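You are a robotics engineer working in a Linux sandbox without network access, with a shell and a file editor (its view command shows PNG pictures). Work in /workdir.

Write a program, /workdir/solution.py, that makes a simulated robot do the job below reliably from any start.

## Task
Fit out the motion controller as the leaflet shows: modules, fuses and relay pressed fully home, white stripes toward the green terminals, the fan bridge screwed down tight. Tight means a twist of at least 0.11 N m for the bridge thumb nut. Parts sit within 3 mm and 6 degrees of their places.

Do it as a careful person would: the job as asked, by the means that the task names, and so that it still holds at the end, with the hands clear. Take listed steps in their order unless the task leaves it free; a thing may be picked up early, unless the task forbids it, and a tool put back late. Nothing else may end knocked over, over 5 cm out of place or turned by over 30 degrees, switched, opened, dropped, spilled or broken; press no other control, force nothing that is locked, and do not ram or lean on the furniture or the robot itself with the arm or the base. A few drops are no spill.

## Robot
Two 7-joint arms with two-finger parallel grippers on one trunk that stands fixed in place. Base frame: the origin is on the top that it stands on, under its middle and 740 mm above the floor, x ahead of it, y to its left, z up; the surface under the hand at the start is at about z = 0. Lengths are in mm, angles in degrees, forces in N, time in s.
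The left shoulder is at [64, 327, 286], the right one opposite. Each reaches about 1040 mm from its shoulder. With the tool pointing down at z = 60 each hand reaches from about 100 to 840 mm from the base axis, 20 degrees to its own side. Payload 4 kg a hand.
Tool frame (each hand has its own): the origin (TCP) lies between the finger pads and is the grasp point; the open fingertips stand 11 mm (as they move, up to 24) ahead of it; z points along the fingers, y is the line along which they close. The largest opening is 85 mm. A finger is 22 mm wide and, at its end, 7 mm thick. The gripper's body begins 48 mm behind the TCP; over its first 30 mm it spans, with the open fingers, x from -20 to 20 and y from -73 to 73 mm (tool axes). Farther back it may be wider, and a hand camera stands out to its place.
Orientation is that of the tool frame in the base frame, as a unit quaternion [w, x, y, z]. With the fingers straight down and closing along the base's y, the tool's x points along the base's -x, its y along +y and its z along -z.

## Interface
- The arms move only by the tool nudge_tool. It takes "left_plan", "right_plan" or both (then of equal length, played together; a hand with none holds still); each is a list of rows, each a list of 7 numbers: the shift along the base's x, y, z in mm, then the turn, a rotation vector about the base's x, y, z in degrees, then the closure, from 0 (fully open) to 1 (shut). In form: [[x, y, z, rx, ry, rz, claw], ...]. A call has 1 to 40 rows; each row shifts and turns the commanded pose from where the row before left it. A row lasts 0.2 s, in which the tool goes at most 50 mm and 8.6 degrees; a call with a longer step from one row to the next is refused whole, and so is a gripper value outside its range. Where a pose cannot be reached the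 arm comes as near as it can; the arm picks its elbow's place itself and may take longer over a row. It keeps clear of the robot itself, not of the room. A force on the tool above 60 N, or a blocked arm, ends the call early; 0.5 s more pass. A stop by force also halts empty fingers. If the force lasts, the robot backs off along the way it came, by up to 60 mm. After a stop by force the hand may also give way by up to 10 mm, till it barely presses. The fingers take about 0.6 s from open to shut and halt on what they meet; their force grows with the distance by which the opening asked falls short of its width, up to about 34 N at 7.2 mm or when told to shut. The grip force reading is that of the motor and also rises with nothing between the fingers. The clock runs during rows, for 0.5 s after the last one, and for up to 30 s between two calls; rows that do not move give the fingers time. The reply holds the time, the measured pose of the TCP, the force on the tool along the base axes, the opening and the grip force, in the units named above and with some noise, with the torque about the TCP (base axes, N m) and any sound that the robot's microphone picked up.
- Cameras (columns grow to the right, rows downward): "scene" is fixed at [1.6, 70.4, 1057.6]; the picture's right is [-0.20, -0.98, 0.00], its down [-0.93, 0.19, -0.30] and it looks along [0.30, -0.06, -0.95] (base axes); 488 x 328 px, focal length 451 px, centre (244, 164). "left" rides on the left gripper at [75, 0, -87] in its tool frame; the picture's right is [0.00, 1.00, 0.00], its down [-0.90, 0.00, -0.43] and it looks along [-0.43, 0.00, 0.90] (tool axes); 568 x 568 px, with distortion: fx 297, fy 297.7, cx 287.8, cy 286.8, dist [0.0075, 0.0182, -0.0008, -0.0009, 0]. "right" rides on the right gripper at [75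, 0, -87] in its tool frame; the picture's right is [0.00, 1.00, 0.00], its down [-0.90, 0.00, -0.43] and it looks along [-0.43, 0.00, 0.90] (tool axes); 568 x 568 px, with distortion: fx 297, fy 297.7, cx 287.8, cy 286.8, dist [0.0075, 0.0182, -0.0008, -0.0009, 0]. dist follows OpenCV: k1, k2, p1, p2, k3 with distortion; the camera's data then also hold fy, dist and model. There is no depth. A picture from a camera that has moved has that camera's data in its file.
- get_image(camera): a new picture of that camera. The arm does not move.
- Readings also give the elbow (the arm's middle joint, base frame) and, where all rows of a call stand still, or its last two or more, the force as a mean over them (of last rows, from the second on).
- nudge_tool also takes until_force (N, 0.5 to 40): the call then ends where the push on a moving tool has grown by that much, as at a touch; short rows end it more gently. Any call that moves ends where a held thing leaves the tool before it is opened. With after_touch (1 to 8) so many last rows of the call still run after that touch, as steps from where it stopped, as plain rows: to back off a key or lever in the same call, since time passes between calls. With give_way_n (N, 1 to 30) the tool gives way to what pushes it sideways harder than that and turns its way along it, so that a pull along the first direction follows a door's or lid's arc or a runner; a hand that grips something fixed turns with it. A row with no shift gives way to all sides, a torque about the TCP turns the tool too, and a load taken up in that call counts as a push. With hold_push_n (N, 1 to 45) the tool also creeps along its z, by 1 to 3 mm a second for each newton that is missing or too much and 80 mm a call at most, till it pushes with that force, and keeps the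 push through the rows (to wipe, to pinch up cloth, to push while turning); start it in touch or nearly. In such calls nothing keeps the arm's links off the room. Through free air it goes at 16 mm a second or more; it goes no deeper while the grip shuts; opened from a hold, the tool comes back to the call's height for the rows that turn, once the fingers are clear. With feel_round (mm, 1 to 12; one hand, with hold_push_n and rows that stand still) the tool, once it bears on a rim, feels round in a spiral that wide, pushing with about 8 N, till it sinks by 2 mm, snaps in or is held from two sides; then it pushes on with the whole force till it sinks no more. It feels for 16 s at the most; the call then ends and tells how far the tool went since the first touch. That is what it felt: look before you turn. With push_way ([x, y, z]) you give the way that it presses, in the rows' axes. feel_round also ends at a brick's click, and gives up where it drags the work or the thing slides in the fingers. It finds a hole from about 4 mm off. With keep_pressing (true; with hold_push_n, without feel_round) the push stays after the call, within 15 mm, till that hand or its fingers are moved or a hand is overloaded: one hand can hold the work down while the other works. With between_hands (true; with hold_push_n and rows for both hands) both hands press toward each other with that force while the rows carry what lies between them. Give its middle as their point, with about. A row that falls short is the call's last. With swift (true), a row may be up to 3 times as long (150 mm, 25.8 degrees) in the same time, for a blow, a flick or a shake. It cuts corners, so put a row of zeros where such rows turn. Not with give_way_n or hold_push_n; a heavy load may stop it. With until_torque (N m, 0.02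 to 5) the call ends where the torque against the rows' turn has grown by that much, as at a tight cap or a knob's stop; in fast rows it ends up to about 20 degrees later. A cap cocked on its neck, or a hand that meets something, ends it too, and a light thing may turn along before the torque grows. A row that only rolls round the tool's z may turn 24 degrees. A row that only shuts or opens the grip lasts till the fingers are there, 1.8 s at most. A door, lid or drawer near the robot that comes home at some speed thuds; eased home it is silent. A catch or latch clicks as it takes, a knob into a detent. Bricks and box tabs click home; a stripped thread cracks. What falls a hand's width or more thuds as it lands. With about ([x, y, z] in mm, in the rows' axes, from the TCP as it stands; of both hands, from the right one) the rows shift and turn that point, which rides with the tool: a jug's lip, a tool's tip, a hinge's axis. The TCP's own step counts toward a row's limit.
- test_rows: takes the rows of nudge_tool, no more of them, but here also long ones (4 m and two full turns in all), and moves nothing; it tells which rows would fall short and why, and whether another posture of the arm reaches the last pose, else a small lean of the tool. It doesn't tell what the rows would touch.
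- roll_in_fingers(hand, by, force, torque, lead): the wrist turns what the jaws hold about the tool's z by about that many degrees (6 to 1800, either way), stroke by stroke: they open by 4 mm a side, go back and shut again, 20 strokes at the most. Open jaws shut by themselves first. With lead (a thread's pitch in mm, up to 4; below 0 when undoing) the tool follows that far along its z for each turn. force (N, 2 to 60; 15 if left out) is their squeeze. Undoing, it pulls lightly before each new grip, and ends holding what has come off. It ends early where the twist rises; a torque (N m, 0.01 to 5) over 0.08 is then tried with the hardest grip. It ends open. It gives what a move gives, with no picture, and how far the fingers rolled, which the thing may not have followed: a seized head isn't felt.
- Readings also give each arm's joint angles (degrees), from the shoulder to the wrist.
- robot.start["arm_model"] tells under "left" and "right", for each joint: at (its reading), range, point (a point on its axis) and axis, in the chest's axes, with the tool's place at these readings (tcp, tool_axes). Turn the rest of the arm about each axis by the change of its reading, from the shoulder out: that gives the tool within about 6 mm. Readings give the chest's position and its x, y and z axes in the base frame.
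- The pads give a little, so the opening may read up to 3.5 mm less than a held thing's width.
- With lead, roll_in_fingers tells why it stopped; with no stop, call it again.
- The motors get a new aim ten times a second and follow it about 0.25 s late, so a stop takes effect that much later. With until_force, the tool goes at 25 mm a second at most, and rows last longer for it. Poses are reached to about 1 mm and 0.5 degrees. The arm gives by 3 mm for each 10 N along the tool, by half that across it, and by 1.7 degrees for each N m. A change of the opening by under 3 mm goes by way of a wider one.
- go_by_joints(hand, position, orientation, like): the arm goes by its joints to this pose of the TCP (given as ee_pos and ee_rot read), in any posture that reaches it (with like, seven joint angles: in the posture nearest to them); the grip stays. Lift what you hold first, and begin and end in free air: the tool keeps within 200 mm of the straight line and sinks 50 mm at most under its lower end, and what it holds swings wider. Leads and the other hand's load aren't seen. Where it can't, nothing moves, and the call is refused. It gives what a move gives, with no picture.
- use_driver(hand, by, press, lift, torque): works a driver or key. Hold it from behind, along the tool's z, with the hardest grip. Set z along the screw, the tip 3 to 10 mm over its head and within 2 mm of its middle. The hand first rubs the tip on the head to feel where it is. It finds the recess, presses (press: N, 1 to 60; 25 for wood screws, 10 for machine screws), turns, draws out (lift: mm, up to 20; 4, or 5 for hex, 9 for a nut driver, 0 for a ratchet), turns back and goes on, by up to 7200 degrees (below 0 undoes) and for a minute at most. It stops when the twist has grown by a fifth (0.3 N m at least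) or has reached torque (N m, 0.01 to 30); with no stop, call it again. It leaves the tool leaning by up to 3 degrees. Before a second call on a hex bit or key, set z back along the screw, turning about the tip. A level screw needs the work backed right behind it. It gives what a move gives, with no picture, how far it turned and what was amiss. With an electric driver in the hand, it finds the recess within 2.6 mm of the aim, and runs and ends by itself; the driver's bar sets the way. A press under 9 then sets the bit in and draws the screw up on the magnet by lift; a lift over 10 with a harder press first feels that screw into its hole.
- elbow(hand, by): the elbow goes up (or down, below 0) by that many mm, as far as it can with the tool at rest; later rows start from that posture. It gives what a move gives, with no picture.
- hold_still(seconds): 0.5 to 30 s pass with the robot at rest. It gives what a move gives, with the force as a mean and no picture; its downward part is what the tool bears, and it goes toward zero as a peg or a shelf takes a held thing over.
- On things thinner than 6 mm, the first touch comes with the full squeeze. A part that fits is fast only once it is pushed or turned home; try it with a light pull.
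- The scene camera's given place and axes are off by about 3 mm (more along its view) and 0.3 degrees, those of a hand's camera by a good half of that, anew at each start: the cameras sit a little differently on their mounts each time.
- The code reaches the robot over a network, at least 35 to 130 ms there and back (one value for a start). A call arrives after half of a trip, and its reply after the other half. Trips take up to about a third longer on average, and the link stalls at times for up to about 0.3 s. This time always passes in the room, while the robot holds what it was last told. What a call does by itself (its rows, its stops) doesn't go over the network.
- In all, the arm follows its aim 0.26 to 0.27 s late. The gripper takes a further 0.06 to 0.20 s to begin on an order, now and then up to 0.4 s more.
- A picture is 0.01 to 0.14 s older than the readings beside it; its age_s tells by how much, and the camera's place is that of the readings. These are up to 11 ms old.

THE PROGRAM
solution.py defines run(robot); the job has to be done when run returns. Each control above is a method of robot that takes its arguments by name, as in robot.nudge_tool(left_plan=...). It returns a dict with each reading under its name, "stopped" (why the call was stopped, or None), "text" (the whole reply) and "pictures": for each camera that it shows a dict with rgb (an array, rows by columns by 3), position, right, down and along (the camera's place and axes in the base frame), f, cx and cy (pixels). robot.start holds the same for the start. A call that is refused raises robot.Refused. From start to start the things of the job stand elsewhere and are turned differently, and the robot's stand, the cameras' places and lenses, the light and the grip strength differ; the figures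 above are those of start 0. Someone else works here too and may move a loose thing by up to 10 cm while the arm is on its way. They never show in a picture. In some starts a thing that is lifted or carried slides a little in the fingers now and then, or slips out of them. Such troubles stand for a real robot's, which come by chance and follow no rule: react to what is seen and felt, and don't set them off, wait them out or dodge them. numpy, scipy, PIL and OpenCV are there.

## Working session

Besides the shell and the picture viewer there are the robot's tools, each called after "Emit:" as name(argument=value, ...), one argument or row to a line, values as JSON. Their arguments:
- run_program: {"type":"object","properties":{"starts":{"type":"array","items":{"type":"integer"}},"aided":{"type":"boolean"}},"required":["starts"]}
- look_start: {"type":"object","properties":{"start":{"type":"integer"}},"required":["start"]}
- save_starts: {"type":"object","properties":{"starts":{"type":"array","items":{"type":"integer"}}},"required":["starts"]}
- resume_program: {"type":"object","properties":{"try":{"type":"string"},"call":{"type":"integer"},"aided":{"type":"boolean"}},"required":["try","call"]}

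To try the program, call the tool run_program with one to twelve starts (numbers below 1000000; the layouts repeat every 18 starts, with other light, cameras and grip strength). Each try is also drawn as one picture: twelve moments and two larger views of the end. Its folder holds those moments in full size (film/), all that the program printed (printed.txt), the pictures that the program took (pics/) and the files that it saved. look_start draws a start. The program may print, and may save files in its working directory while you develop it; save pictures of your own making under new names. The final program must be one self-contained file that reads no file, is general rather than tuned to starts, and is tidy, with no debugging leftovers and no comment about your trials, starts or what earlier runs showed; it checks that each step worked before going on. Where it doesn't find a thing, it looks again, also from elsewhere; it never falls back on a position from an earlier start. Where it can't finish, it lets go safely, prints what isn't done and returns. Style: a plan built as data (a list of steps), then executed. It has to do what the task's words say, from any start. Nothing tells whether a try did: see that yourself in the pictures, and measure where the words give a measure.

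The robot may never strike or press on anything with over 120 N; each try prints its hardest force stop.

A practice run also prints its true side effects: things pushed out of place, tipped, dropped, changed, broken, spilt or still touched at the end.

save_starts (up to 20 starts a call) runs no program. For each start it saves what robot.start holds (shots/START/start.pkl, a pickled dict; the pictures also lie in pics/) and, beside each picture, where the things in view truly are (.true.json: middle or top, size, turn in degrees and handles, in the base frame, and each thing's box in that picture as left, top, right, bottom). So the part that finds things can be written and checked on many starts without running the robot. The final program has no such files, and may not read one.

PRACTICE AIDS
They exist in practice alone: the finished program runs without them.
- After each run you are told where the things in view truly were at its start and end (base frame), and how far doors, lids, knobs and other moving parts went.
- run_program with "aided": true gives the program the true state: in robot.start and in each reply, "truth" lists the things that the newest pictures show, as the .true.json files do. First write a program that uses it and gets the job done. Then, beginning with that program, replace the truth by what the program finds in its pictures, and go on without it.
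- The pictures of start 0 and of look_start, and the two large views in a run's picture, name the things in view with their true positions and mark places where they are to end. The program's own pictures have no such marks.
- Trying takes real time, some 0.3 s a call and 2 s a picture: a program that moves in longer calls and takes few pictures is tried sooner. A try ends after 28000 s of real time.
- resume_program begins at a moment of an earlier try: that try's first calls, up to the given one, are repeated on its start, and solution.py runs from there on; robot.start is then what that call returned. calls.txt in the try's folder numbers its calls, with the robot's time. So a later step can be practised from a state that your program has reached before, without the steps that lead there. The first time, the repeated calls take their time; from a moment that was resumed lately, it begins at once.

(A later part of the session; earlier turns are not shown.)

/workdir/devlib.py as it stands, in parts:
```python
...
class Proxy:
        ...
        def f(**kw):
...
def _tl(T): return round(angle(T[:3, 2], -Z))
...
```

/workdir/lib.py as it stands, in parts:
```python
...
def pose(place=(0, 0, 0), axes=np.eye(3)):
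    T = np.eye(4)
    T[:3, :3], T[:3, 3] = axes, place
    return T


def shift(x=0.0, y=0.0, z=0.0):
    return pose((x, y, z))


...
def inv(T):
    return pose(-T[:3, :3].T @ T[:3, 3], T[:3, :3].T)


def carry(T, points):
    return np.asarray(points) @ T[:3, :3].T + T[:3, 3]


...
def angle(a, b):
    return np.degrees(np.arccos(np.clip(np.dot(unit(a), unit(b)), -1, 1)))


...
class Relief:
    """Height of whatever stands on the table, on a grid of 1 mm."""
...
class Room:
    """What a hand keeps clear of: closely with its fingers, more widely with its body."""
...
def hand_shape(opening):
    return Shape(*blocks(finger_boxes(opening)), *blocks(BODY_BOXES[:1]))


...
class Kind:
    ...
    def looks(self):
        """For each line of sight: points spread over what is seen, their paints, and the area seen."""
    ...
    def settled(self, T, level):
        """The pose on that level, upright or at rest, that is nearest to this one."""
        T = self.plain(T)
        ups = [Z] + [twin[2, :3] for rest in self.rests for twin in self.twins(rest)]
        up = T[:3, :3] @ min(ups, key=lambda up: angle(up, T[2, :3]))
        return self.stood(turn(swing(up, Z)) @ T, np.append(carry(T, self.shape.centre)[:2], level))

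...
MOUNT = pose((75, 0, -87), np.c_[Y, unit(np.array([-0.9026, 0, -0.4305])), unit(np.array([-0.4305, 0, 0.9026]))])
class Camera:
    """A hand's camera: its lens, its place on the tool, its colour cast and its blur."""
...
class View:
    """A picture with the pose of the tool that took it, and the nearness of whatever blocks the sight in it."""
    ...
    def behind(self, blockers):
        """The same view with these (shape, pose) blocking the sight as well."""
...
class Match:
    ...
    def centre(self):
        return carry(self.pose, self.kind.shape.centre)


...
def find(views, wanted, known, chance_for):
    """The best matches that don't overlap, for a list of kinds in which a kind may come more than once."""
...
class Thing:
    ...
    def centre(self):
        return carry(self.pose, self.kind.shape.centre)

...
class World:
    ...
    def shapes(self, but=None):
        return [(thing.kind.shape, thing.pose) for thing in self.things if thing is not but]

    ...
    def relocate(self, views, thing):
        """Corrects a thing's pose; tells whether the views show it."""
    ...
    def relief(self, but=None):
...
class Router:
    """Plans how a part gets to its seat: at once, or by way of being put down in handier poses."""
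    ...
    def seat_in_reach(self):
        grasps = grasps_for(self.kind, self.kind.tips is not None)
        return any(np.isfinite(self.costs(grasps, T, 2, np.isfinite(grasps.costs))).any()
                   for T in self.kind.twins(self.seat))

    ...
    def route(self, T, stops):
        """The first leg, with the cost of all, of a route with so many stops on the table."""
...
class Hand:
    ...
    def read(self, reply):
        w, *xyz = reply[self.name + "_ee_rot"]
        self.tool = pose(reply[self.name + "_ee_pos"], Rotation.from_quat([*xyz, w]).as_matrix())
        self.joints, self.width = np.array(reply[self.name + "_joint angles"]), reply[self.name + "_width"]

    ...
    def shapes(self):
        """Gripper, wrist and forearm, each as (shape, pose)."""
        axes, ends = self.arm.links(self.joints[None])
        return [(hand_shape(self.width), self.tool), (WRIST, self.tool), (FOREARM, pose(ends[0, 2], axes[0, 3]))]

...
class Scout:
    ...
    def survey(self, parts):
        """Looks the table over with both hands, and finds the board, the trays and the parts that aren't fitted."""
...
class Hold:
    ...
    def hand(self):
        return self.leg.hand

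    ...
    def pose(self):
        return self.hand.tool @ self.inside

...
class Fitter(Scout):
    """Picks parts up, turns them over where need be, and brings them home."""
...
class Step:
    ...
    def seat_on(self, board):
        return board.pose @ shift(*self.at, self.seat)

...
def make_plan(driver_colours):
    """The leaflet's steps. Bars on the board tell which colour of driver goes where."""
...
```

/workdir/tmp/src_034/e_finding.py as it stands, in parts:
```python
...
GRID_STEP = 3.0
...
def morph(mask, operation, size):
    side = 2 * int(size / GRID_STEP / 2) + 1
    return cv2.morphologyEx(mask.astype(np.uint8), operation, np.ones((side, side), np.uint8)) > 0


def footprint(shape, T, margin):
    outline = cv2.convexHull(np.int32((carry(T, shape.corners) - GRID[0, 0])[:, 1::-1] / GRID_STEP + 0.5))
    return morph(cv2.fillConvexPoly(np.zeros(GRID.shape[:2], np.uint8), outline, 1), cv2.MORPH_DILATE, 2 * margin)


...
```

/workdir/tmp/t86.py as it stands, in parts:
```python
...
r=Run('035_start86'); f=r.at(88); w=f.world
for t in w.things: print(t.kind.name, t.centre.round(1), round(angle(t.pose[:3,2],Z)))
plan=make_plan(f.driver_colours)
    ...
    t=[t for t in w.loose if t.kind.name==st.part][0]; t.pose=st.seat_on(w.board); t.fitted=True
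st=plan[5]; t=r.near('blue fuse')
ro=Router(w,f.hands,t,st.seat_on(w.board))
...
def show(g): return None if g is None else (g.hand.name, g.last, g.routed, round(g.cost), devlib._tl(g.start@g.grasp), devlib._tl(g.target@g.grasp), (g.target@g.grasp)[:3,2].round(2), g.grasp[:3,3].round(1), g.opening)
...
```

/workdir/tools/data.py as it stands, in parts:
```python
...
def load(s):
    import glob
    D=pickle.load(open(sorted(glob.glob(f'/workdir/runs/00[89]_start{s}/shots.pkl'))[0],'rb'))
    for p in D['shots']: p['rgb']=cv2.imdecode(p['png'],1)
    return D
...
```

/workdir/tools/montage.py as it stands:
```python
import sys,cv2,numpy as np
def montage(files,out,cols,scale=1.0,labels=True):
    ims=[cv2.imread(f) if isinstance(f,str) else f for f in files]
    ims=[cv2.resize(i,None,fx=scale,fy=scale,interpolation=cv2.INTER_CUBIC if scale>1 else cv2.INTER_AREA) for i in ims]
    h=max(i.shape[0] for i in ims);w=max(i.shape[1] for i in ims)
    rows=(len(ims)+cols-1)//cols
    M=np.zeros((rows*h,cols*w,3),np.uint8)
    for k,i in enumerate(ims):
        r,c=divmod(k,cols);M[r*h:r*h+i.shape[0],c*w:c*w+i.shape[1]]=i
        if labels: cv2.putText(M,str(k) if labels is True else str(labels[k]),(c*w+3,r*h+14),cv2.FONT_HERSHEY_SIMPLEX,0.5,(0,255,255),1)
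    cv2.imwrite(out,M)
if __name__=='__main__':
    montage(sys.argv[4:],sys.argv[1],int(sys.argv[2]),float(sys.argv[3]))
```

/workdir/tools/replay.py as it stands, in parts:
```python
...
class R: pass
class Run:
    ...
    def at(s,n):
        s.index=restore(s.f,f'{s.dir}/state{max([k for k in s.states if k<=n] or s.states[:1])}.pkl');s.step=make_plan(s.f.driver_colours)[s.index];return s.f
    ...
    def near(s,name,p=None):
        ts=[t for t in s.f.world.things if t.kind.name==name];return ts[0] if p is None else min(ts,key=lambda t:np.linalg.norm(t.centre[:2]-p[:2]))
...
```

```bash
cd /workdir; sed -n 95,112p src/c_shapes.py; sed -n 165,258p src/c_shapes.py; cat >> tmp/t86.py <<'E'
print('-----')
for m in (2,1):
    ro.room,ro.play=Room(ro.relief,m),2*m
    g=ro.route(t.pose,1); print(g.target[:3,3], angle(g.target[:3,2],Z))
    for dz in (0.4,0.2,0,-0.2,-0.4,-0.6):
        print(m,dz,show(ro.route(shift(z=dz)@g.target,0)))
E
OMP_NUM_THREADS=1 python3 tmp/t86.py | sed -n '/-----/,$p' | sed 's/np.int64//g'; grep -n "^def locate(" -A48 src/e_finding.py
```

```text
def driver_shape(paint):
    fins = [block(paint, 1.3, 12.9, 13.5, 22.1, (2.7 * k, 0)) for k in range(-2, 3)]
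    return module_shape(paint, (15.1, 20.6), 12.7, 8, block(paint, 12.1, 12.9, 10.3, 13.5), *fins)


def fuse_shape(paint):
    blades = [block("metal", 5.25, 0.8, 0, 6.5, (x, 0)) for x in (-4.63, 4.63)]
    return Shape(*blades, block(paint, 18.7, 4.7, 6.5, 17.6), block(paint, 19.1, 5.8, 17.6, 20.3))


RELAY_CASE = Shape(block("grey", 23.8, 23.8, 7, 30.2))
RELAY = Shape(*[block("metal", 0.8, 6.3, 0, 7, (x, y)) for x in (-7, 7) for y in (-5.2, 5.2)], *RELAY_CASE.solids,
              block("print", 15.5, 3.4, 30.2, 30.25, (0, 2.65)), block("print", 9.2, 3.4, 30.2, 30.25, (0, -2.65)))
PROCESSOR = module_shape("navy", (25.3, 50.4), 22.86, 18, block("metal", 17, 24, 10.3, 19, (0, 1)),
                         block("metal", 8.2, 6.3, 10.3, 13.3, (0, -22)))
RADIO = module_shape("teal", (22.5, 24.8), 20.32, 8, block("metal", 17, 14, 10.3, 19.1))
SPACER = Shape(disc("hole", 5.7, -0.05, 0), disc("brass", 12, 0, 29.9), disc("hole", 5.7, 29.9, 29.95))
NUT = Shape(disc("hole", 5.4, -0.1, -0.05), disc("brass", 9, -0.05, 0.1), disc("blue", 13, 0.1, 4.4),
    """A sort of thing."""

    name: str
    shape: Shape
    paint: str  # the one that gives it away
    symmetry: int = 1  # the number of turns about z in which it looks alike
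    tips: float = None  # height of the fingertips on it when it is fitted; any grasp will do if there is none
    reversible: bool = False  # the same at both ends
    flat: bool = False

    SIGHTS, SAMPLES = sphere(260), 160

    @cached_property
    def looks(self):
        """For each line of sight: points spread over what is seen, their paints, and the area seen."""
        shape, size, looks = self.shape, 96, []
        distance, scale = 200 + shape.radius, 44 / shape.radius
        for sight in self.SIGHTS:
            axes = turn(swing(Z, -sight))[:3, :3]
            eye = shape.centre + distance * sight
            corners = (shape.corners - eye) @ axes
            faces = shape.draw(eye, corners[:, :2] / corners[:, 2:] * distance * scale + size / 2, (size, size)).ravel()
            seen = np.argsort(faces, kind="stable")[np.sum(faces == 0):]
            chosen = seen[((np.arange(self.SAMPLES) + 0.5) * len(seen) / self.SAMPLES).astype(int)]
            flat = (np.c_[chosen % size, chosen // size] - size / 2) / (distance * scale)
            rays = np.c_[flat, np.ones(len(chosen))] @ axes.T
            depth = np.clip(1 / (shape.nearness(eye, rays, faces[chosen]) + 1e-9), 200, distance + shape.radius)
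            points = np.clip(eye + rays * depth[:, None], shape.low, shape.high) - shape.centre
            paints = shape.paints[shape.shades[faces[chosen] - 1]]
            looks.append((points.astype(np.float32), paints, len(seen) / scale ** 2))
        return [np.array(column) for column in zip(*looks)]

    @cached_property
    def balance_point(self):
        bulk = [cv2.contourArea(np.float32(outline)) * (top - bottom) for _, outline, bottom, top in self.shape.solids]
        return np.average(np.c_[self.shape.middles, self.shape.levels.mean(1)], 0, bulk)

    def steadiness(self, T):
        """The lean at which it would tip over from that pose on a level top."""
        points = carry(T, self.shape.corners) - carry(T, self.balance_point)
        height = -points[:, 2].min()
        feet = cv2.convexHull(np.float32(points[points[:, 2] < 0.12 - height, :2]))
        return np.degrees(np.arctan2(cv2.pointPolygonTest(feet, (0, 0), True), height))

    @cached_property
    def rests(self):
        """The poses in which it lies still on the table, the upright one first."""
        rests = []
        normals = [] if self.flat else ConvexHull(self.shape.corners).equations[:, :3]
        for down in sorted(normals, key=lambda normal: normal[2]):
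            T = self.plain(turn(swing(down + 1e-6 * X, -Z)))
            fresh = all(angle(twin[2, :3], rest[2, :3]) > 10 for twin in self.twins(T) for rest in rests)
            if fresh and self.steadiness(T) > 2.5:
                rests.append(self.stood(T, np.zeros(3)))
        return rests or [np.eye(4)]

    def stood(self, T, place):
        """The pose shifted so that its middle is over the place and its lowest corner at the place's height."""
        return shift(*place - np.append(carry(T, self.shape.centre)[:2], carry(T, self.shape.corners)[:, 2].min())) @ T

    def flipped(self, T, axis):
        return T @ turned_about(np.eye(4), self.shape.centre, 180 * axis)

    def plain(self, T):
        """The same pose, but with the right end up and, for a round thing, spun till its x is level."""
        T = self.flipped(T, X) if self.reversible and T[2, 2] < 0 else T
        return T @ turn(Z, -np.degrees(np.arctan2(T[2, 0], T[2, 1]))) if self.symmetry == ROUND else T

    def settled(self, T, level):
        """The pose on that level, upright or at rest, that is nearest to this one."""
        T = self.plain(T)
        ups = [Z] + [twin[2, :3] for rest in self.rests for twin in self.twins(rest)]
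        up = T[:3, :3] @ min(ups, key=lambda up: angle(up, T[2, :3]))
        return self.stood(turn(swing(up, Z)) @ T, np.append(carry(T, self.shape.centre)[:2], level))

    def twins(self, T):
        return [T @ turn(Z, 360 * k / self.symmetry) for k in range(self.symmetry)]


ROUND = 12
KINDS = {kind.name: kind for kind in (
    Kind("controller", BOARD, "green", flat=True),
    Kind("module tray", MODULE_TRAY, "walnut", flat=True),
    Kind("fan tray", FAN_TRAY, "walnut", flat=True),
    Kind("red driver", driver_shape("red"), "red", tips=12),
    Kind("purple driver", driver_shape("purple"), "purple", tips=12),
    Kind("relay", RELAY, "grey", tips=16),
    Kind("yellow fuse", fuse_shape("yellow"), "yellow", 2),
    Kind("blue fuse", fuse_shape("blue"), "blue", 2),
    Kind("radio", RADIO, "teal", tips=11.6),
    Kind("processor", PROCESSOR, "navy", tips=11.6),
    Kind("spacer", SPACER, "brass", ROUND, tips=17, reversible=True),
    Kind("fan bridge", BRIDGE, "white", 2, tips=5.8),
    Kind("thumb nut", NUT, "blue", ROUND, tips=6))}
-----
[273.22 296.07   2.03] 87.16333989878869
2 0.4 ('right', True, True, 62, 57, 30, array([ 0.5 ,  0.  , -0.87]), array([ -0. , -19.1,  31.2]), np.float64(27.1))
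2 0.2 ('right', True, True, 62, 57, 30, array([ 0.5 ,  0.  , -0.87]), array([ -0. , -19.1,  31.2]), np.float64(27.1))
2 0 ('right', True, True, 65, 57, 30, array([ 0.5 ,  0.  , -0.87]), array([ -0. , -19.6,  32.1]), np.float64(27.1))
2 -0.2 ('right', True, True, 65, 57, 30, array([ 0.5 ,  0.  , -0.87]), array([ -0. , -19.6,  32.1]), np.float64(27.1))
2 -0.4 ('right', True, True, 65, 57, 30, array([ 0.5 ,  0.  , -0.87]), array([ -0. , -19.6,  32.1]), np.float64(27.1))
2 -0.6 ('right', True, True, 67, 57, 30, array([ 0.5 ,  0.  , -0.87]), array([ -0. , -20.1,  33. ]), np.float64(27.1))
[273.22 285.93   2.03] 87.16333989878869
1 0.4 ('left', True, True, 52, 67, 20, array([ 0.34,  0.  , -0.94]), array([ -0. , -16.4,  28.8]), np.float64(23.1))
1 0.2 ('left', True, True, 52, 67, 20, array([ 0.34,  0.  , -0.94]), array([ 0. , 16.4, 28.8]), np.float64(23.1))
1 0 ('left', True, True, 53, 67, 20, array([ 0.34,  0.  , -0.94]), array([ -0. , -16.7,  29.7]), np.float64(23.1))
1 -0.2 ('left', True, True, 54, 67, 20, array([ 0.34,  0.  , -0.94]), array([ 0. , 16.7, 29.7]), np.float64(23.1))
1 -0.4 ('left', True, True, 55, 67, 20, array([ 0.34,  0.  , -0.94]), array([ 0. , 17. , 30.7]), np.float64(23.1))
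1 -0.6 ('left', True, True, 55, 67, 20, array([ 0.34,  0.  , -0.94]), array([ -0. , -17. ,  30.7]), np.float64(23.1))
325:def locate(views, kind, believed, known, ground, floor):
326-    """The exact pose of a part near the believed one, or None. It rests on the ground unless clearly seen not to."""
327-    shape, small, place = kind.shape, kind.shape.radius < 50, carry(believed, kind.shape.centre)
328-    for _ in range(3):
329-        evidences = evidence_round(views, kind, place, known, 3)
330-        if not evidences:
331-            return None
332-        poses = search(evidences, kind, place, float(ground.under(place)), 600, 6 if small else 1)
333-        guesses = [judge(evidences, kind, T) for T in poses]
334-        best = max(guesses, key=lambda guess: guess.score)
335-        moved, place = np.linalg.norm(best.centre - place), best.centre
336-        if moved < 5 or best.quality < 0:
337-            break
338-    views = [evidence.view for evidence in evidences]
339-    worth, ring, tried = max(best.score, best.area, 1), sphere(60) * (1, 1, 0), []
340-    uneven = np.ptp(ground.under(best.centre + (shape.radius + 4) * ring)) > 1
341-
342-    def consider(T, spread, doubt):
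343-        for other, other_spread, _ in tried:
344-            alike = turns_between(kind, T[None, :3, :3], other[None, :3, :3]) < 15
345-            near = np.abs(carry(T, shape.centre) - carry(other, shape.centre)) < (3, 3, 2 if spread is FLAT else 4)
346-            if alike and near.all() and other_spread is spread:
347-                return
348-        T = refine(views, [shape], T, spread, softens=(1.5, 1.2, 1, 0.8, 0.6, 0.6), strict=True)
349-        tried.append((T, spread, doubt))
350-
351-    consider(kind.settled(believed, carry(believed, shape.corners)[:, 2].min()), LEVEL, 0.06 if uneven else 0.2)
352-    flips = [kind.flipped(best.pose, axis) for axis in (X, Y) if small]
353-    for T in [guess.pose for guess in guesses if guess.score >= best.score - 0.45 * worth] + flips + [believed]:
354-        for level in np.unique(ground.under(carry(T, shape.centre) + 3 * ring)) if small else []:
355-            consider(kind.settled(T, level), FLAT, 0)
356-        if uneven or T is best.pose:
357-            consider(kind.settled(T, carry(T, shape.corners)[:, 2].min()), LEVEL, 0.06 if uneven else 0.2)
358-            consider(T, LOOSE, 0.12 if uneven else 0.32)
359-    poses, spreads, doubts = zip(*tried)
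360-    scores = np.array([judge(evidences, kind, T).score for T in poses])
361-    sunk = np.array([max(-floor.clearance(carry(T, shape.corners)) - 1.2, 0) for T in poses])
362-    winner = np.argmin(mismatches(views, shape, poses) - 0.5 * scores / worth + doubts + np.minimum(0.5 * sunk, 0.7))
363-    T = refine(views, [shape], poses[winner], spreads[winner], softens=(2, 1.5, 1, 0.8), strict=True)
364-    T = refine(views, [shape], facing(views, kind, T), spreads[winner], softens=(0.8, 0.6, 0.5, 0.5))
365-    sure = present(evidences, kind, T) and agreement(views, [shape], T) > 0.52
366-    return kind.plain(T) if sure and not taken(carry(T, shape.centre), known) else None
367-
368-
369-def bar_colour(views, bar, T):
370-    """Whether the bar printed beside a driver's socket is red or purple."""
371-    sketches = [sketch for sketch in (Sketch(view, bar, T) for view in views) if sketch.window]
372-    total = np.zeros(3)
373-    for sketch in sketches:
```

```bash
cd /workdir; cat runs/034_start86/pics/359_right.json | head -c 700; echo; grep -n "class Camera" -A70 src/d_vision.py | head -120; grep -n "def strain" -A22 src/h_hands.py; sed -n 120,188p src/b_arms.py
```

```text
{"position": [232.3, 220.7, 160.3], "right": [0.0003, 1.0, 0.0003], "down": [0.9028, -0.0005, 0.4301], "along": [0.4301, 0.0001, -0.9028], "f": 297.0, "cx": 287.8, "cy": 286.8, "fy": 297.7, "dist": [0.0075, 0.0182, -0.0008, -0.0009, 0], "model": "radial", "age_s": 0.026}
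8:class Camera:
9-    """A hand's camera: its lens, its place on the tool, its colour cast and its blur."""
10-
11-    def __init__(self, picture):
12-        self.focal = np.array([picture["f"], picture.get("fy", picture["f"])])
13-        self.middle = np.array([picture["cx"], picture["cy"]])
14-        self.distortion = np.array(picture.get("dist", np.zeros(5)), float)
15-        self.size = picture["rgb"].shape[:2]
16-        matrix = np.array([[self.focal[0], 0, self.middle[0]], [0, self.focal[1], self.middle[1]], [0, 0, 1]])
17-        grid = np.indices(self.size)[::-1].reshape(2, -1).T.astype(np.float32)
18-        flat = cv2.undistortPoints(grid[:, None], matrix, self.distortion).reshape(*self.size, 2)
19-        self.rays = np.dstack([flat, np.ones(self.size, np.float32)])
20-        self.mount, self.gain, self.blur = MOUNT.copy(), np.full(3, 1 / 255), 0.8
21-
22-    def balance(self, pictures):
23-        """Sets the gain so that the commonest colour, the table's, comes out as WOOD."""
24-        pixels = np.vstack([rgb[:self.size[0] // 2:4, ::4].reshape(-1, 3) for rgb in pictures]) + 1.0
25-        pixels = pixels[(pixels[:, 0] > 1.1 * pixels[:, 2]) & (pixels[:, 0] > pixels[:, 1]) & (pixels[:, 1] > 40)]
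26-        pixels = pixels[pixels[:, 1] > np.percentile(pixels[:, 1], 40)]
27-        self.gain = WOOD / np.median(pixels, 0)
28-
29-    def project(self, points):
30-        flat = points[..., :2] / np.maximum(points[..., 2:], 1)
31-        x, y = np.clip(flat[..., 0], -2, 2), np.clip(flat[..., 1], -2, 2)
32-        k1, k2, p1, p2, k3 = self.distortion.tolist()
33-        r2 = np.minimum(x * x + y * y, 2)
34-        radial = 1 + r2 * (k1 + r2 * (k2 + r2 * k3))
35-        bend = np.stack([2 * p1 * x * y + p2 * (r2 + 2 * x * x), p1 * (r2 + 2 * y * y) + 2 * p2 * x * y], -1)
36-        return (flat * radial[..., None] + bend) * self.focal.astype(flat.dtype) + self.middle.astype(flat.dtype)
37-
38-
39-class View:
40-    """A picture with the pose of the tool that took it, and the nearness of whatever blocks the sight in it."""
41-
42-    def __init__(self, camera, rgb, tool):
43-        self.camera, self.rgb, self.tool, self.whole = camera, rgb, tool, (0, 0, *camera.size[::-1])
44-        self.hidden = np.zeros(camera.size, np.float16)
45-
46-    def behind(self, blockers):
47-        """The same view with these (shape, pose) blocking the sight as well."""
48-        view = copy.copy(self)
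49-        view.hidden = self.hidden.copy()
50-        for shape, T in blockers:
51-            window = self.window(carry(T, shape.corners), 2, 1)
52-            if window:
53-                nearness = cv2.dilate(self.draw(shape, T, window, 1)[1], np.ones((3, 3), np.uint8))
54-                np.maximum(cut(view.hidden, window), nearness, out=cut(view.hidden, window))
55-        return view
56-
57-    @property
58-    def eye(self):
59-        return self.tool @ self.camera.mount
60-
61-    def project(self, points):
62-        return self.camera.project(carry(inv(self.eye), points))
63-
64-    def sees(self, points, border=0):
65-        points = carry(inv(self.eye), points)
66-        pixels = np.rint(self.camera.project(points)).astype(int)
67-        inside = np.clip(pixels, border, np.array(self.camera.size[::-1]) - 1 - border)
68-        free = self.hidden[inside[..., 1], inside[..., 0]] * points[..., 2] < 1
69-        return (inside == pixels).all(-1) & (points[..., 2] > 20) & free
70-
71-    def window(self, points, margin, nearest=20):
72-        """Left, top, right and bottom of the part of the picture round the points, or None."""
73-        pixels = self.project(points)
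74-        low = np.maximum(np.floor(pixels.min(0)) - margin, 0).astype(int)
75-        high = np.minimum(np.ceil(pixels.max(0)) + margin + 1, self.camera.size[::-1]).astype(int)
76-        ahead = carry(inv(self.eye), points)[:, 2].min() > nearest
77-        return (*low, *high) if ahead and np.all(high - low > margin + 4) else None
78-
107:    def strain(self, course):
108-        """The least strain of a course; infinite if it comes near to where the other hand is parked."""
109-        ends = carry(course[-1], [(0, 0, 0), (0, 0, -self.arm.hand)])
110-        other = self.park * (1, -1, 1) + [(0, 0, 0), (0, 0, self.arm.hand)]
111-        free = np.linalg.norm(ends[:, None] - other, axis=2).min() > 260
112-        return self.arm.course(course)[1].min(initial=np.inf) if free else np.inf
113-
114-    def clear_between(self, start, end, room, load):
115-        """Whether arm and hand stay clear of things, and near the straight line, between two postures."""
116-        postures = np.linspace(start, end, 20)
117-        path, apart = self.arm.tools(postures), self.arm.apart(self.arm.links(postures)[1])
118-        places = np.array(path)[:, :3, 3]
119-        stray = np.linalg.norm(places[:, None] - np.linspace(places[0], places[-1]), axis=2).min(1).max()
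120-        sag = places[[0, -1], 2].min() - places[:, 2].min()
121-        if stray > 190 or sag > 45 or apart.min() < min(40, *apart[[0, -1]] - 5):
122-            return False
123-        least = np.minimum(np.minimum(room.headrooms(path[0], load), room.headrooms(path[-1], load)) - 3, 20)
124-        return all(np.all(room.headrooms(T, load) > least) for T in path)
125-
126-    def turn_joints(self, T, posture):
127-        """Goes to a pose by the joints; tells whether the robot took the order."""
128-        x, y, z, w = Rotation.from_matrix(T[:3, :3]).as_quat()
129-        try:
    def tools(self, joints):
        axes, ends = self.links(joints)
        return [pose(end, R @ self.flange) for R, end in zip(axes[:, 6], ends[:, 6])]

    def apart(self, ends):
        """The room that the forearm has beside the robot's mast, the other shoulder and what is on the table."""
        elbow, wrist = ends[:, 2], ends[:, 3]
        forearm = elbow + np.arange(5)[:, None, None] / 4 * (wrist - elbow)
        return np.min([np.hypot(forearm[..., 0], forearm[..., 1]).min(0) - 110, elbow[:, 2] - 250,
                       np.hypot(*(wrist[:, :2] - self.shoulder[:2] * (1, -1)).T) - 150], 0)

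    def strains(self, joints, ends):
        """How awkward postures are: BEYOND at the end of a joint's range, more where the forearm has no room."""
        room = np.minimum(joints - self.limits[:, 0], self.limits[:, 1] - joints) * (1, 1, 1, 4, 1, 1, 1)
        apart, elbow, wrist = self.apart(ends), ends[:, 2] - self.shoulder, ends[:, 3] - self.shoulder
        room = np.min([room.min(1), 145 - np.abs(joints[:, 4]), apart / 3], 0)
        aside = np.abs(elbow[:, 0] * wrist[:, 1] - elbow[:, 1] * wrist[:, 0]) / np.hypot(wrist[:, 0], wrist[:, 1])
        strain = 2 * np.maximum(25 - room, 0) + 0.06 * aside + np.maximum(20 - np.abs(joints[:, 5]), 0)
        return np.where(room > 6, strain + 2 * np.maximum(42 - joints[:, 3], 0), BEYOND + np.maximum(-apart, 0))

    def postures(self, T):
        """Joint angles for each swivel of the elbow and each flip of shoulder and wrist that the arm can take."""
        line = T[:3, 3] - self.hand * T[:3, 2] - self.shoulder
        length = np.linalg.norm(line)
        cosine = (length ** 2 - self.upper ** 2 - self.fore ** 2) / (2 * self.upper * self.fore)
        if not -0.81 < cosine < 0.99:
            return np.zeros((0, 7))
        bend, along = np.degrees(np.arccos(cosine)), line / length
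        up = unit(Z - along * along[2])
        foot = (self.upper ** 2 - self.fore ** 2 + length ** 2) / (2 * length)
        out = np.cos(self.SWIVELS) * up + np.sin(self.SWIVELS) * np.cross(along, up)
        elbow = foot * along + np.sqrt(self.upper ** 2 - foot ** 2) * out
        hinge = unit(np.cross(elbow, line))
        shoulder = np.stack([np.cross(hinge, unit(elbow)), hinge, unit(elbow)], 2)
        wrist = (shoulder @ turn(Y, bend)[:3, :3]).transpose(0, 2, 1) @ T[:3, :3] @ self.flange.T
        joints = np.vstack([np.c_[a, np.full(len(a), bend), b] for a in self.ball(shoulder) for b in self.ball(wrist)])
        joints = (joints * self.signs + 180) % 360 - 180
        return joints[np.all((joints > self.limits[:, 0]) & (joints < self.limits[:, 1]), 1)]

    @staticmethod
    def ball(M):
        a = np.degrees(np.c_[np.arctan2(M[:, 1, 2], M[:, 0, 2]), np.arccos(np.clip(M[:, 2, 2], -1, 1)),
                             np.arctan2(M[:, 2, 1], -M[:, 2, 0])])
        return a, a * (1, -1, 1) + (180, 0, 180)

    def follow(self, joints, poses):
        """The postures that these come to as the tool goes through the poses, and the most strain on the way.

        Like the robot, it turns the joints as little as it can.
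        """
        worst, scale = np.zeros(len(joints)), 60
        for T in [*poses, None] if len(joints) else ():
            axes, ends = self.links(joints)
            worst = np.maximum(worst, self.strains(joints, ends))
            if T is not None:
                hinges = np.einsum("pkij,kj->pki", axes, self.AXES * self.signs[:, None])
                bases = np.concatenate([ends[:, :1], ends[:, :-1]], 1)
                J = np.dstack([np.cross(hinges, ends[:, 6:] - bases) / scale, hinges])
                twist = np.cross(axes[:, 6].swapaxes(1, 2), self.flange @ T[:3, :3].T).sum(1) / 2
                error = np.c_[(T[:3, 3] - ends[:, 6]) / scale, twist][..., None]
                steps = J @ np.linalg.solve(J.swapaxes(1, 2) @ J + 2e-3 * np.eye(6), error)
                joints = np.clip(joints + np.degrees(steps[..., 0]), *self.limits.T)
        return joints, worst

    def course(self, poses):
        """The postures at the first pose from which the tool can go on through the others, and their strains."""
        first = self.postures(poses[0])
        strains = self.follow(first, poses[1:])[1]
        return first[strains < BEYOND], strains[strains < BEYOND]
```

```bash
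cd /workdir; cat > tmp/t86b.py <<'E'
exec(open('tmp/t86.py').read().split("st=plan[5]")[0].replace("for t in w.things: print","for t in []: print"))
import json
def show(g): return None if g is None else (g.hand.name, g.last, g.routed, round(g.cost), round(g.whole_cost), devlib._tl(g.start@g.grasp), devlib._tl(g.target@g.grasp), g.target[:3,3].round(), yawof(g.target))
def yawof(T): return round(np.degrees(np.arctan2(T[1,2],T[0,2])))
st=plan[5]; t=r.near('blue fuse')
def view(n):
    p=glob.glob(f'runs/034_start86/pics/{n}_*.png')[0]; j=json.load(open(p[:-4]+'.json')); h=p.split('_')[-1][:-4]
    tool=pose(j['position'],np.array([j['right'],j['down'],j['along']]).T)@inv(MOUNT)
    return View(r.hands[h].camera,cv2.imread(p)[...,::-1].copy(),tool).behind([(hand_shape(85),tool)])
groups=[(327,331,335),(359,363,367),(393,397,401),(422,426,432),(455,459,464),(491,495,499),(524,528,533)]
poses=[]
for g in groups:
    vs=[view(n) for n in g]
    m=find(vs,[t.kind],w.shapes(t),w.chance); t.pose=t.kind.settled(m[0].pose,0)
    ok=w.relocate(vs,t); poses.append(t.pose)
    print(g,ok,t.pose[:3,3].round(1),round(angle(t.pose[:3,2],Z),1),yawof(t.pose))
    ro=Router(w,f.hands,t,st.seat_on(w.board))
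    for m in (2,1):
        ro.room,ro.play=Room(ro.relief,m),2*m
        for s in (0,1): print('   ',m,s,show(ro.route(t.pose,s)))
pickle.dump(poses,open('tmp/poses86.pkl','wb'))
E
OMP_NUM_THREADS=1 python3 tmp/t86b.py
```

```text
(327, 331, 335) True [185.7 -44.7   2. ] 87.2 3
    2 0 None
    2 1 ('left', False, True, 104, 105, 17, 17, array([273., 296.,   2.]), -30)
    1 0 None
    1 1 ('left', False, True, 86, 88, 17, 17, array([273., 286.,   2.]), 30)
(359, 363, 367) True [271.7 290.7   2. ] 87.2 0
    2 0 ('left', True, True, 72, 88, 57, 30, array([324., -72.,  14.]), 109)
    2 1 ('right', False, True, 102, 103, 7, 7, array([273., 296.,   2.]), -30)
    1 0 ('left', True, True, 68, 81, 67, 20, array([324., -72.,  14.]), 109)
    1 1 ('left', False, True, 85, 86, 17, 17, array([273., 286.,   2.]), 30)
(393, 397, 401) True [403.4 345.3   2. ] 87.2 7
    2 0 None
    2 1 ('left', False, True, 95, 97, 7, 7, array([409., 351.,   2.]), -60)
    1 0 None
    1 1 ('left', False, True, 95, 97, 7, 7, array([409., 351.,   2.]), -60)
(422, 426, 432) True [272.8 361.5   2. ] 87.2 13
    2 0 ('left', True, True, 67, 81, 67, 20, array([324., -72.,  14.]), 109)
    2 1 ('left', False, True, 103, 104, 17, 17, array([282., 296.,   2.]), -30)
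    1 0 ('left', True, True, 67, 81, 67, 20, array([324., -72.,  14.]), 109)
    1 1 ('left', False, True, 85, 86, 17, 17, array([282., 286.,   2.]), 30)
(455, 459, 464) True [288.9 276.2   2. ] 87.2 102
    2 0 None
    2 1 ('right', False, True, 99, 105, 3, 3, array([283., 300.,   2.]), -60)
    1 0 None
    1 1 ('right', False, True, 99, 105, 3, 3, array([283., 300.,   2.]), -60)
(491, 495, 499) True [357.9 330.4   2. ] 87.2 151
    2 0 None
    2 1 ('left', False, True, 95, 96, 13, 13, array([353., 339.,   2.]), -120)
    1 0 None
    1 1 ('left', False, True, 89, 91, 13, 13, array([353., 339.,   2.]), -120)
(524, 528, 533) True [403.3 401.7   2. ] 87.2 96
    2 0 None
    2 1 ('left', False, True, 92, 95, 3, 3, array([401., 363.,   2.]), -120)
    1 0 None
    1 1 ('left', False, True, 92, 95, 3, 3, array([401., 363.,   2.]), -120)
```

```bash
cd /workdir; cat > tmp/resurvey.py <<'E'
exec(open('tools/replay.py').read())
import json
def pure(run, start):
    r=R(); r.start=pickle.load(open(start,'rb')); f=Fitter(r); hs={h.name:h for h in f.hands}
    pics=[p for p in sorted(glob.glob(f'runs/{run}/pics/*.png'),key=lambda p:int(os.path.basename(p).split('_')[0])) if not os.path.basename(p).startswith('000')]
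    for h in hs.values():
        j=json.load(open(f'runs/{run}/pics/000_{h.name}.json')); h.camera=Camera(dict(j,rgb=np.zeros((568,568,3))))
    def view(p):
        j=json.load(open(p[:-4]+'.json')); h=p.split('_')[-1][:-4]
        tool=pose(j['position'],np.array([j['right'],j['down'],j['along']]).T)@inv(MOUNT)
        return View(hs[h].camera,cv2.imread(p)[...,::-1].copy(),tool).behind([(hand_shape(85),tool)])
    queue=list(pics)
    def look_from(hand,choices):
        out=[]
        while queue and len(out)<len(choices) and hand.name in os.path.basename(queue[0]): out.append(view(queue.pop(0)))
        return out
    f.look_from=look_from
    return f,queue,view
E
cat > tmp/t86c.py <<'E'
exec(open('tmp/resurvey.py').read())
f,queue,view=pure('034_start86','runs/035_start86/start.pkl')
f.survey(parts_for); w=f.world
for t in w.things: print(t.kind.name, t.centre.round(1), round(angle(t.pose[:3,2],Z)))
plan=make_plan(f.driver_colours)
for st in plan[:5]:
    t=[t for t in w.loose if t.kind.name==st.part][0]; t.pose=st.seat_on(w.board); t.fitted=True
st=plan[5]; t=[t for t in w.loose if t.kind.name=='blue fuse'][0]
ro=Router(w,f.hands,t,st.seat_on(w.board))
for m in (2,1):
    ro.room,ro.play=Room(ro.relief,m),2*m
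    print(m, ro.seat_in_reach(), [ro.route(t.pose,s) is not None for s in (0,1,2)])
h=ro.relief.heights
c=(st.seat_on(w.board)[:2,3]-Relief.CORNER).astype(int)
im=h[c[0]-300:c[0]+350,c[1]-500:c[1]+600]
im=cv2.applyColorMap(np.clip(im*2,0,255).astype(np.uint8),cv2.COLORMAP_TURBO); cv2.circle(im,(500,300),2,(255,255,255),-1)
cv2.imwrite('tmp/m.png',im[::-1,::-1])
E
OMP_NUM_THREADS=1 python3 tmp/t86c.py
```

```text
controller [ 337.8 -149.1   10.9] 0
module tray [339.3  90.5   8.2] 0
fan bridge [ 241.7 -458.2   12.7] 14
fan tray [ 354.6 -373.6   10. ] 0
processor [447.4 136.9  14.2] 15
relay [308.6 -29.4  18.2] 167
purple driver [350.6  43.9  16.8] 13
thumb nut [473.  -65.7   9.1] 13
purple driver [247.6 222.6  11.4] 1
purple driver [ 468.9 -183.7   12.5] 9
red driver [248.7 102.4  17. ] 7
spacer [ 229.6 -269.4   15.1] 179
spacer [ 472.6 -511.5   15.1] 2
red driver [178.  160.3  11.8] 4
thumb nut [ 214.9 -172.5    8.3] 4
blue fuse [197.2 -45.5   6.1] 82
yellow fuse [406.2 230.9   3.8] 70
radio [408.3  -5.5  15.2] 20
2 True [True, True, True]
1 True [True, True, True]
```

View /workdir/tmp/m.png

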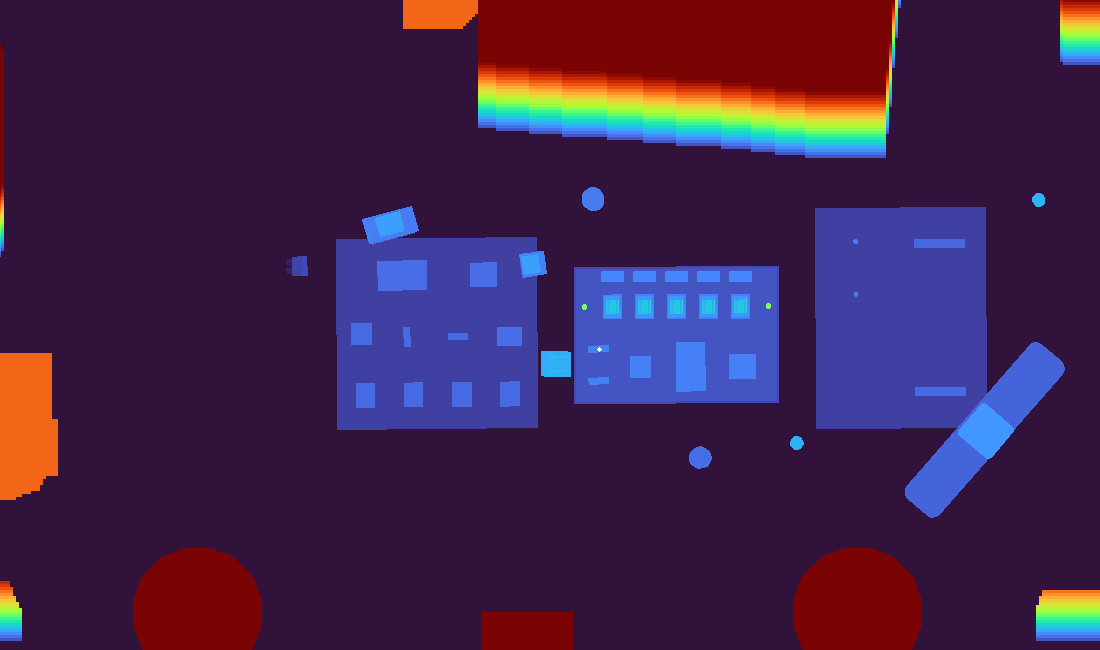

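```bash
cd /workdir; sed -e "s/f.survey(parts_for)/f.survey(lambda c:[p for p in parts_for(c) if p!='relay'])/" -e "s/^for t in w.things: print.*//" tmp/t86c.py > tmp/t86d.py
cat >> tmp/t86d.py <<'E'
for t in w.things:
    if t.fitted and 'driver' in t.kind.name:
        ro=Router(w,f.hands,t,t.pose); out=[]
        for m in (2,1):
            ro.room,ro.play=Room(ro.relief,m),2*m; out.append(ro.seat_in_reach())
        print(t.kind.name,t.centre.round(),out)
E
(OMP_NUM_THREADS=1 python3 tmp/t86d.py > tmp/o1.txt 2>&1 &)
cat > tmp/others.py <<'E'
exec(open('tools/replay.py').read())
import re
seen={}
for d in sorted(glob.glob('runs/0[23]*_start*'))[::-1]:
    n=int(d.split('start')[1])
    if len(seen.get(n%18,[]))>=2 or not glob.glob(d+'/state*.pkl') or not os.path.exists(d+'/looks.pkl'): continue
    try: r=Run(os.path.basename(d)); f=r.at(0)
    except Exception as e: continue
    seen.setdefault(n%18,[]).append(d); w=f.world; t=w.table; bulky=t.bulky
    others = morph(t.covered & ~morph(bulky, cv2.MORPH_DILATE, 12) & t.seen, cv2.MORPH_OPEN, 22)
    out=[]
    for th in w.things:
        if th.kind.flat:
            dist=cv2.distanceTransform((~footprint(th.kind.shape,th.pose,2)).astype(np.uint8),cv2.DIST_L2,5)*GRID_STEP
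            out.append((th.kind.name,round(dist[others].min(initial=999)),round(dist[bulky].min(initial=999))))
    print(n%18,os.path.basename(d),len(w.things),out)
E
OMP_NUM_THREADS=1 python3 tmp/others.py | sort -n; grep -n "^def footprint" -A10 src/e_finding.py; grep -n "^def morph" -A6 src/*.py; sleep 45; cat tmp/o1.txt
```

```text
0 032_start54 18 [('controller', 534, 111), ('module tray', 283, 81), ('fan tray', 297, 65)]
0 033_start54 18 [('controller', 536, 111), ('module tray', 283, 81), ('fan tray', 297, 65)]
1 020_start37 18 [('controller', 437, 57), ('module tray', 213, 96), ('fan tray', 303, 78)]
1 030_start55 18 [('controller', 534, 54), ('module tray', 299, 93), ('fan tray', 315, 75)]
3 020_start39 18 [('controller', 420, 100), ('module tray', 219, 84), ('fan tray', 291, 63)]
6 026_start24 18 [('controller', 545, 81), ('module tray', 300, 108), ('fan tray', 303, 72)]
6 030_start60 18 [('controller', 549, 80), ('module tray', 301, 111), ('fan tray', 306, 72)]
7 030_start61 18 [('controller', 540, 108), ('module tray', 301, 82), ('fan tray', 777, 63)]
8 026_start26 18 [('controller', 314, 87), ('module tray', 211, 106), ('fan tray', 225, 66)]
8 030_start62 18 [('controller', 254, 84), ('module tray', 191, 106), ('fan tray', 177, 66)]
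9 020_start45 18 [('controller', 510, 72), ('module tray', 298, 108), ('fan tray', 303, 81)]
9 030_start63 18 [('controller', 217, 72), ('module tray', 302, 108), ('fan tray', 174, 78)]
10 020_start46 18 [('controller', 516, 135), ('module tray', 287, 105), ('fan tray', 303, 99)]
11 030_start65 18 [('controller', 261, 111), ('module tray', 126, 100), ('fan tray', 288, 72)]
12 020_start48 18 [('controller', 356, 99), ('module tray', 186, 75), ('fan tray', 595, 30)]
12 030_start66 18 [('controller', 529, 99), ('module tray', 288, 75), ('fan tray', 793, 27)]
13 020_start49 18 [('controller', 507, 117), ('module tray', 283, 87), ('fan tray', 250, 102)]
14 030_start68 18 [('controller', 283, 117), ('module tray', 225, 108), ('fan tray', 315, 51)]
14 035_start86 18 [('controller', 283, 114), ('module tray', 225, 106), ('fan tray', 306, 51)]
15 020_start51 18 [('controller', 539, 93), ('module tray', 299, 69), ('fan tray', 782, 48)]
15 030_start69 18 [('controller', 539, 93), ('module tray', 299, 69), ('fan tray', 782, 48)]
16 020_start52 18 [('controller', 186, 120), ('module tray', 123, 81), ('fan tray', 330, 83)]
16 030_start70 18 [('controller', 185, 120), ('module tray', 129, 81), ('fan tray', 358, 82)]
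17 020_start53 18 [('controller', 501, 98), ('module tray', 281, 102), ('fan tray', 291, 51)]
17 030_start71 18 [('controller', 526, 99), ('module tray', 278, 100), ('fan tray', 761, 51)]
102:def footprint(shape, T, margin):
103-    outline = cv2.convexHull(np.int32((carry(T, shape.corners) - GRID[0, 0])[:, 1::-1] / GRID_STEP + 0.5))
104-    return morph(cv2.fillConvexPoly(np.zeros(GRID.shape[:2], np.uint8), outline, 1), cv2.MORPH_DILATE, 2 * margin)
105-
106-
107-class Table:
108-    """What the views tell of the table: where it is bare, where parts may lie, and how high other things stand."""
109-
110-    def __init__(self, views):
111-        seen, bare, wood = np.zeros((3, *GRID.shape[:2]), bool)
112-        for view in views:
src/e_finding.py:97:def morph(mask, operation, size):
src/e_finding.py-98-    side = 2 * int(size / GRID_STEP / 2) + 1
src/e_finding.py-99-    return cv2.morphologyEx(mask.astype(np.uint8), operation, np.ones((side, side), np.uint8)) > 0
src/e_finding.py-100-
src/e_finding.py-101-
src/e_finding.py-102-def footprint(shape, T, margin):
src/e_finding.py-103-    outline = cv2.convexHull(np.int32((carry(T, shape.corners) - GRID[0, 0])[:, 1::-1] / GRID_STEP + 0.5))
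2 True [True, True, True]
1 True [True, True, True]
purple driver [ 366. -117.   25.] [False, False]
purple driver [ 366. -181.   25.] [False, False]
purple driver [ 366. -213.   25.] [False, False]
red driver [366. -85.  25.] [False, False]
red driver [ 366. -149.   25.] [False, False]
```

```bash
cd /workdir; grep -n "RANDOM =" src/*.py; grep -n "def look" -A14 src/h_hands.py; cat > tmp/t86e.py <<'E'
exec(open('tmp/resurvey.py').read())
poses=pickle.load(open('tmp/poses86.pkl','rb'))
for seed in sys.argv[1:]:
    devlib.RANDOM=np.random.default_rng(int(seed))
    f,queue,view=pure('034_start86','runs/035_start86/start.pkl')
    f.survey(parts_for); w=f.world
    plan=make_plan(f.driver_colours); st=plan[5]; seat=st.seat_on(w.board)
    print(seed,len(w.things),[(t.kind.name,t.centre.round(),round(angle(t.pose[:3,2],Z)),carry(t.pose,t.kind.shape.corners)[:,2].max().round()) for t in w.loose if np.linalg.norm(t.centre-seat[:3,3])<110])
    for s in plan[:5]:
        t=[t for t in w.loose if t.kind.name==s.part][0]; t.pose=s.seat_on(w.board); t.fitted=True
    t=[t for t in w.loose if t.kind.name=='blue fuse'][0]; t.pose=poses[0]
    ro=Router(w,f.hands,t,seat)
    for m in (2,1):
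        ro.room,ro.play=Room(ro.relief,m),2*m
        print('  ',m, ro.seat_in_reach(), [ro.route(t.pose,s) is not None for s in (0,1,2)],flush=True)
E
(OMP_NUM_THREADS=1 python3 tmp/t86e.py 1 2 3 > tmp/o1.txt 2>&1 &) ; OMP_NUM_THREADS=1 python3 tmp/t86e.py 4 5 6; sleep 5; cat tmp/o1.txt
```

```text
src/h_hands.py:6:RANDOM = np.random.default_rng(0)
98:    def look(self):
99-        rgb = self.robot.get_image(camera=self.name)["pictures"][self.name]["rgb"]
100-        return View(self.camera, rgb, self.tool).behind([(hand_shape(self.width), self.tool)])
101-
102-    def shapes(self):
103-        """Gripper, wrist and forearm, each as (shape, pose)."""
104-        axes, ends = self.arm.links(self.joints[None])
105-        return [(hand_shape(self.width), self.tool), (WRIST, self.tool), (FOREARM, pose(ends[0, 2], axes[0, 3]))]
106-
107-    def strain(self, course):
108-        """The least strain of a course; infinite if it comes near to where the other hand is parked."""
109-        ends = carry(course[-1], [(0, 0, 0), (0, 0, -self.arm.hand)])
110-        other = self.park * (1, -1, 1) + [(0, 0, 0), (0, 0, self.arm.hand)]
111-        free = np.linalg.norm(ends[:, None] - other, axis=2).min() > 260
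112-        return self.arm.course(course)[1].min(initial=np.inf) if free else np.inf
4 18 [('relay', array([309., -29.,  18.]), 167, np.float64(35.0)), ('radio', array([408.,  -5.,  15.]), 20, np.float64(27.0))]
   2 True [False, True, True]
   1 True [False, True, True]
5 18 [('relay', array([309., -29.,  18.]), 167, np.float64(35.0)), ('radio', array([408.,  -5.,  15.]), 20, np.float64(27.0))]
   2 True [False, True, True]
   1 True [False, True, True]
6 18 [('relay', array([309., -29.,  18.]), 167, np.float64(35.0)), ('radio', array([408.,  -5.,  15.]), 20, np.float64(27.0))]
   2 True [False, True, True]
   1 True [False, True, True]
1 18 [('relay', array([309., -29.,  18.]), 167, np.float64(35.0)), ('radio', array([408.,  -5.,  15.]), 20, np.float64(27.0))]
   2 True [False, True, True]
   1 True [False, True, True]
2 18 [('relay', array([309., -29.,  18.]), 167, np.float64(35.0)), ('radio', array([408.,  -5.,  15.]), 20, np.float64(27.0))]
   2 True [False, True, True]
   1 True [False, True, True]
3 18 [('relay', array([309., -29.,  18.]), 167, np.float64(35.0)), ('radio', array([408.,  -5.,  15.]), 20, np.float64(27.0))]
   2 True [False, True, True]
   1 True [False, True, True]
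```

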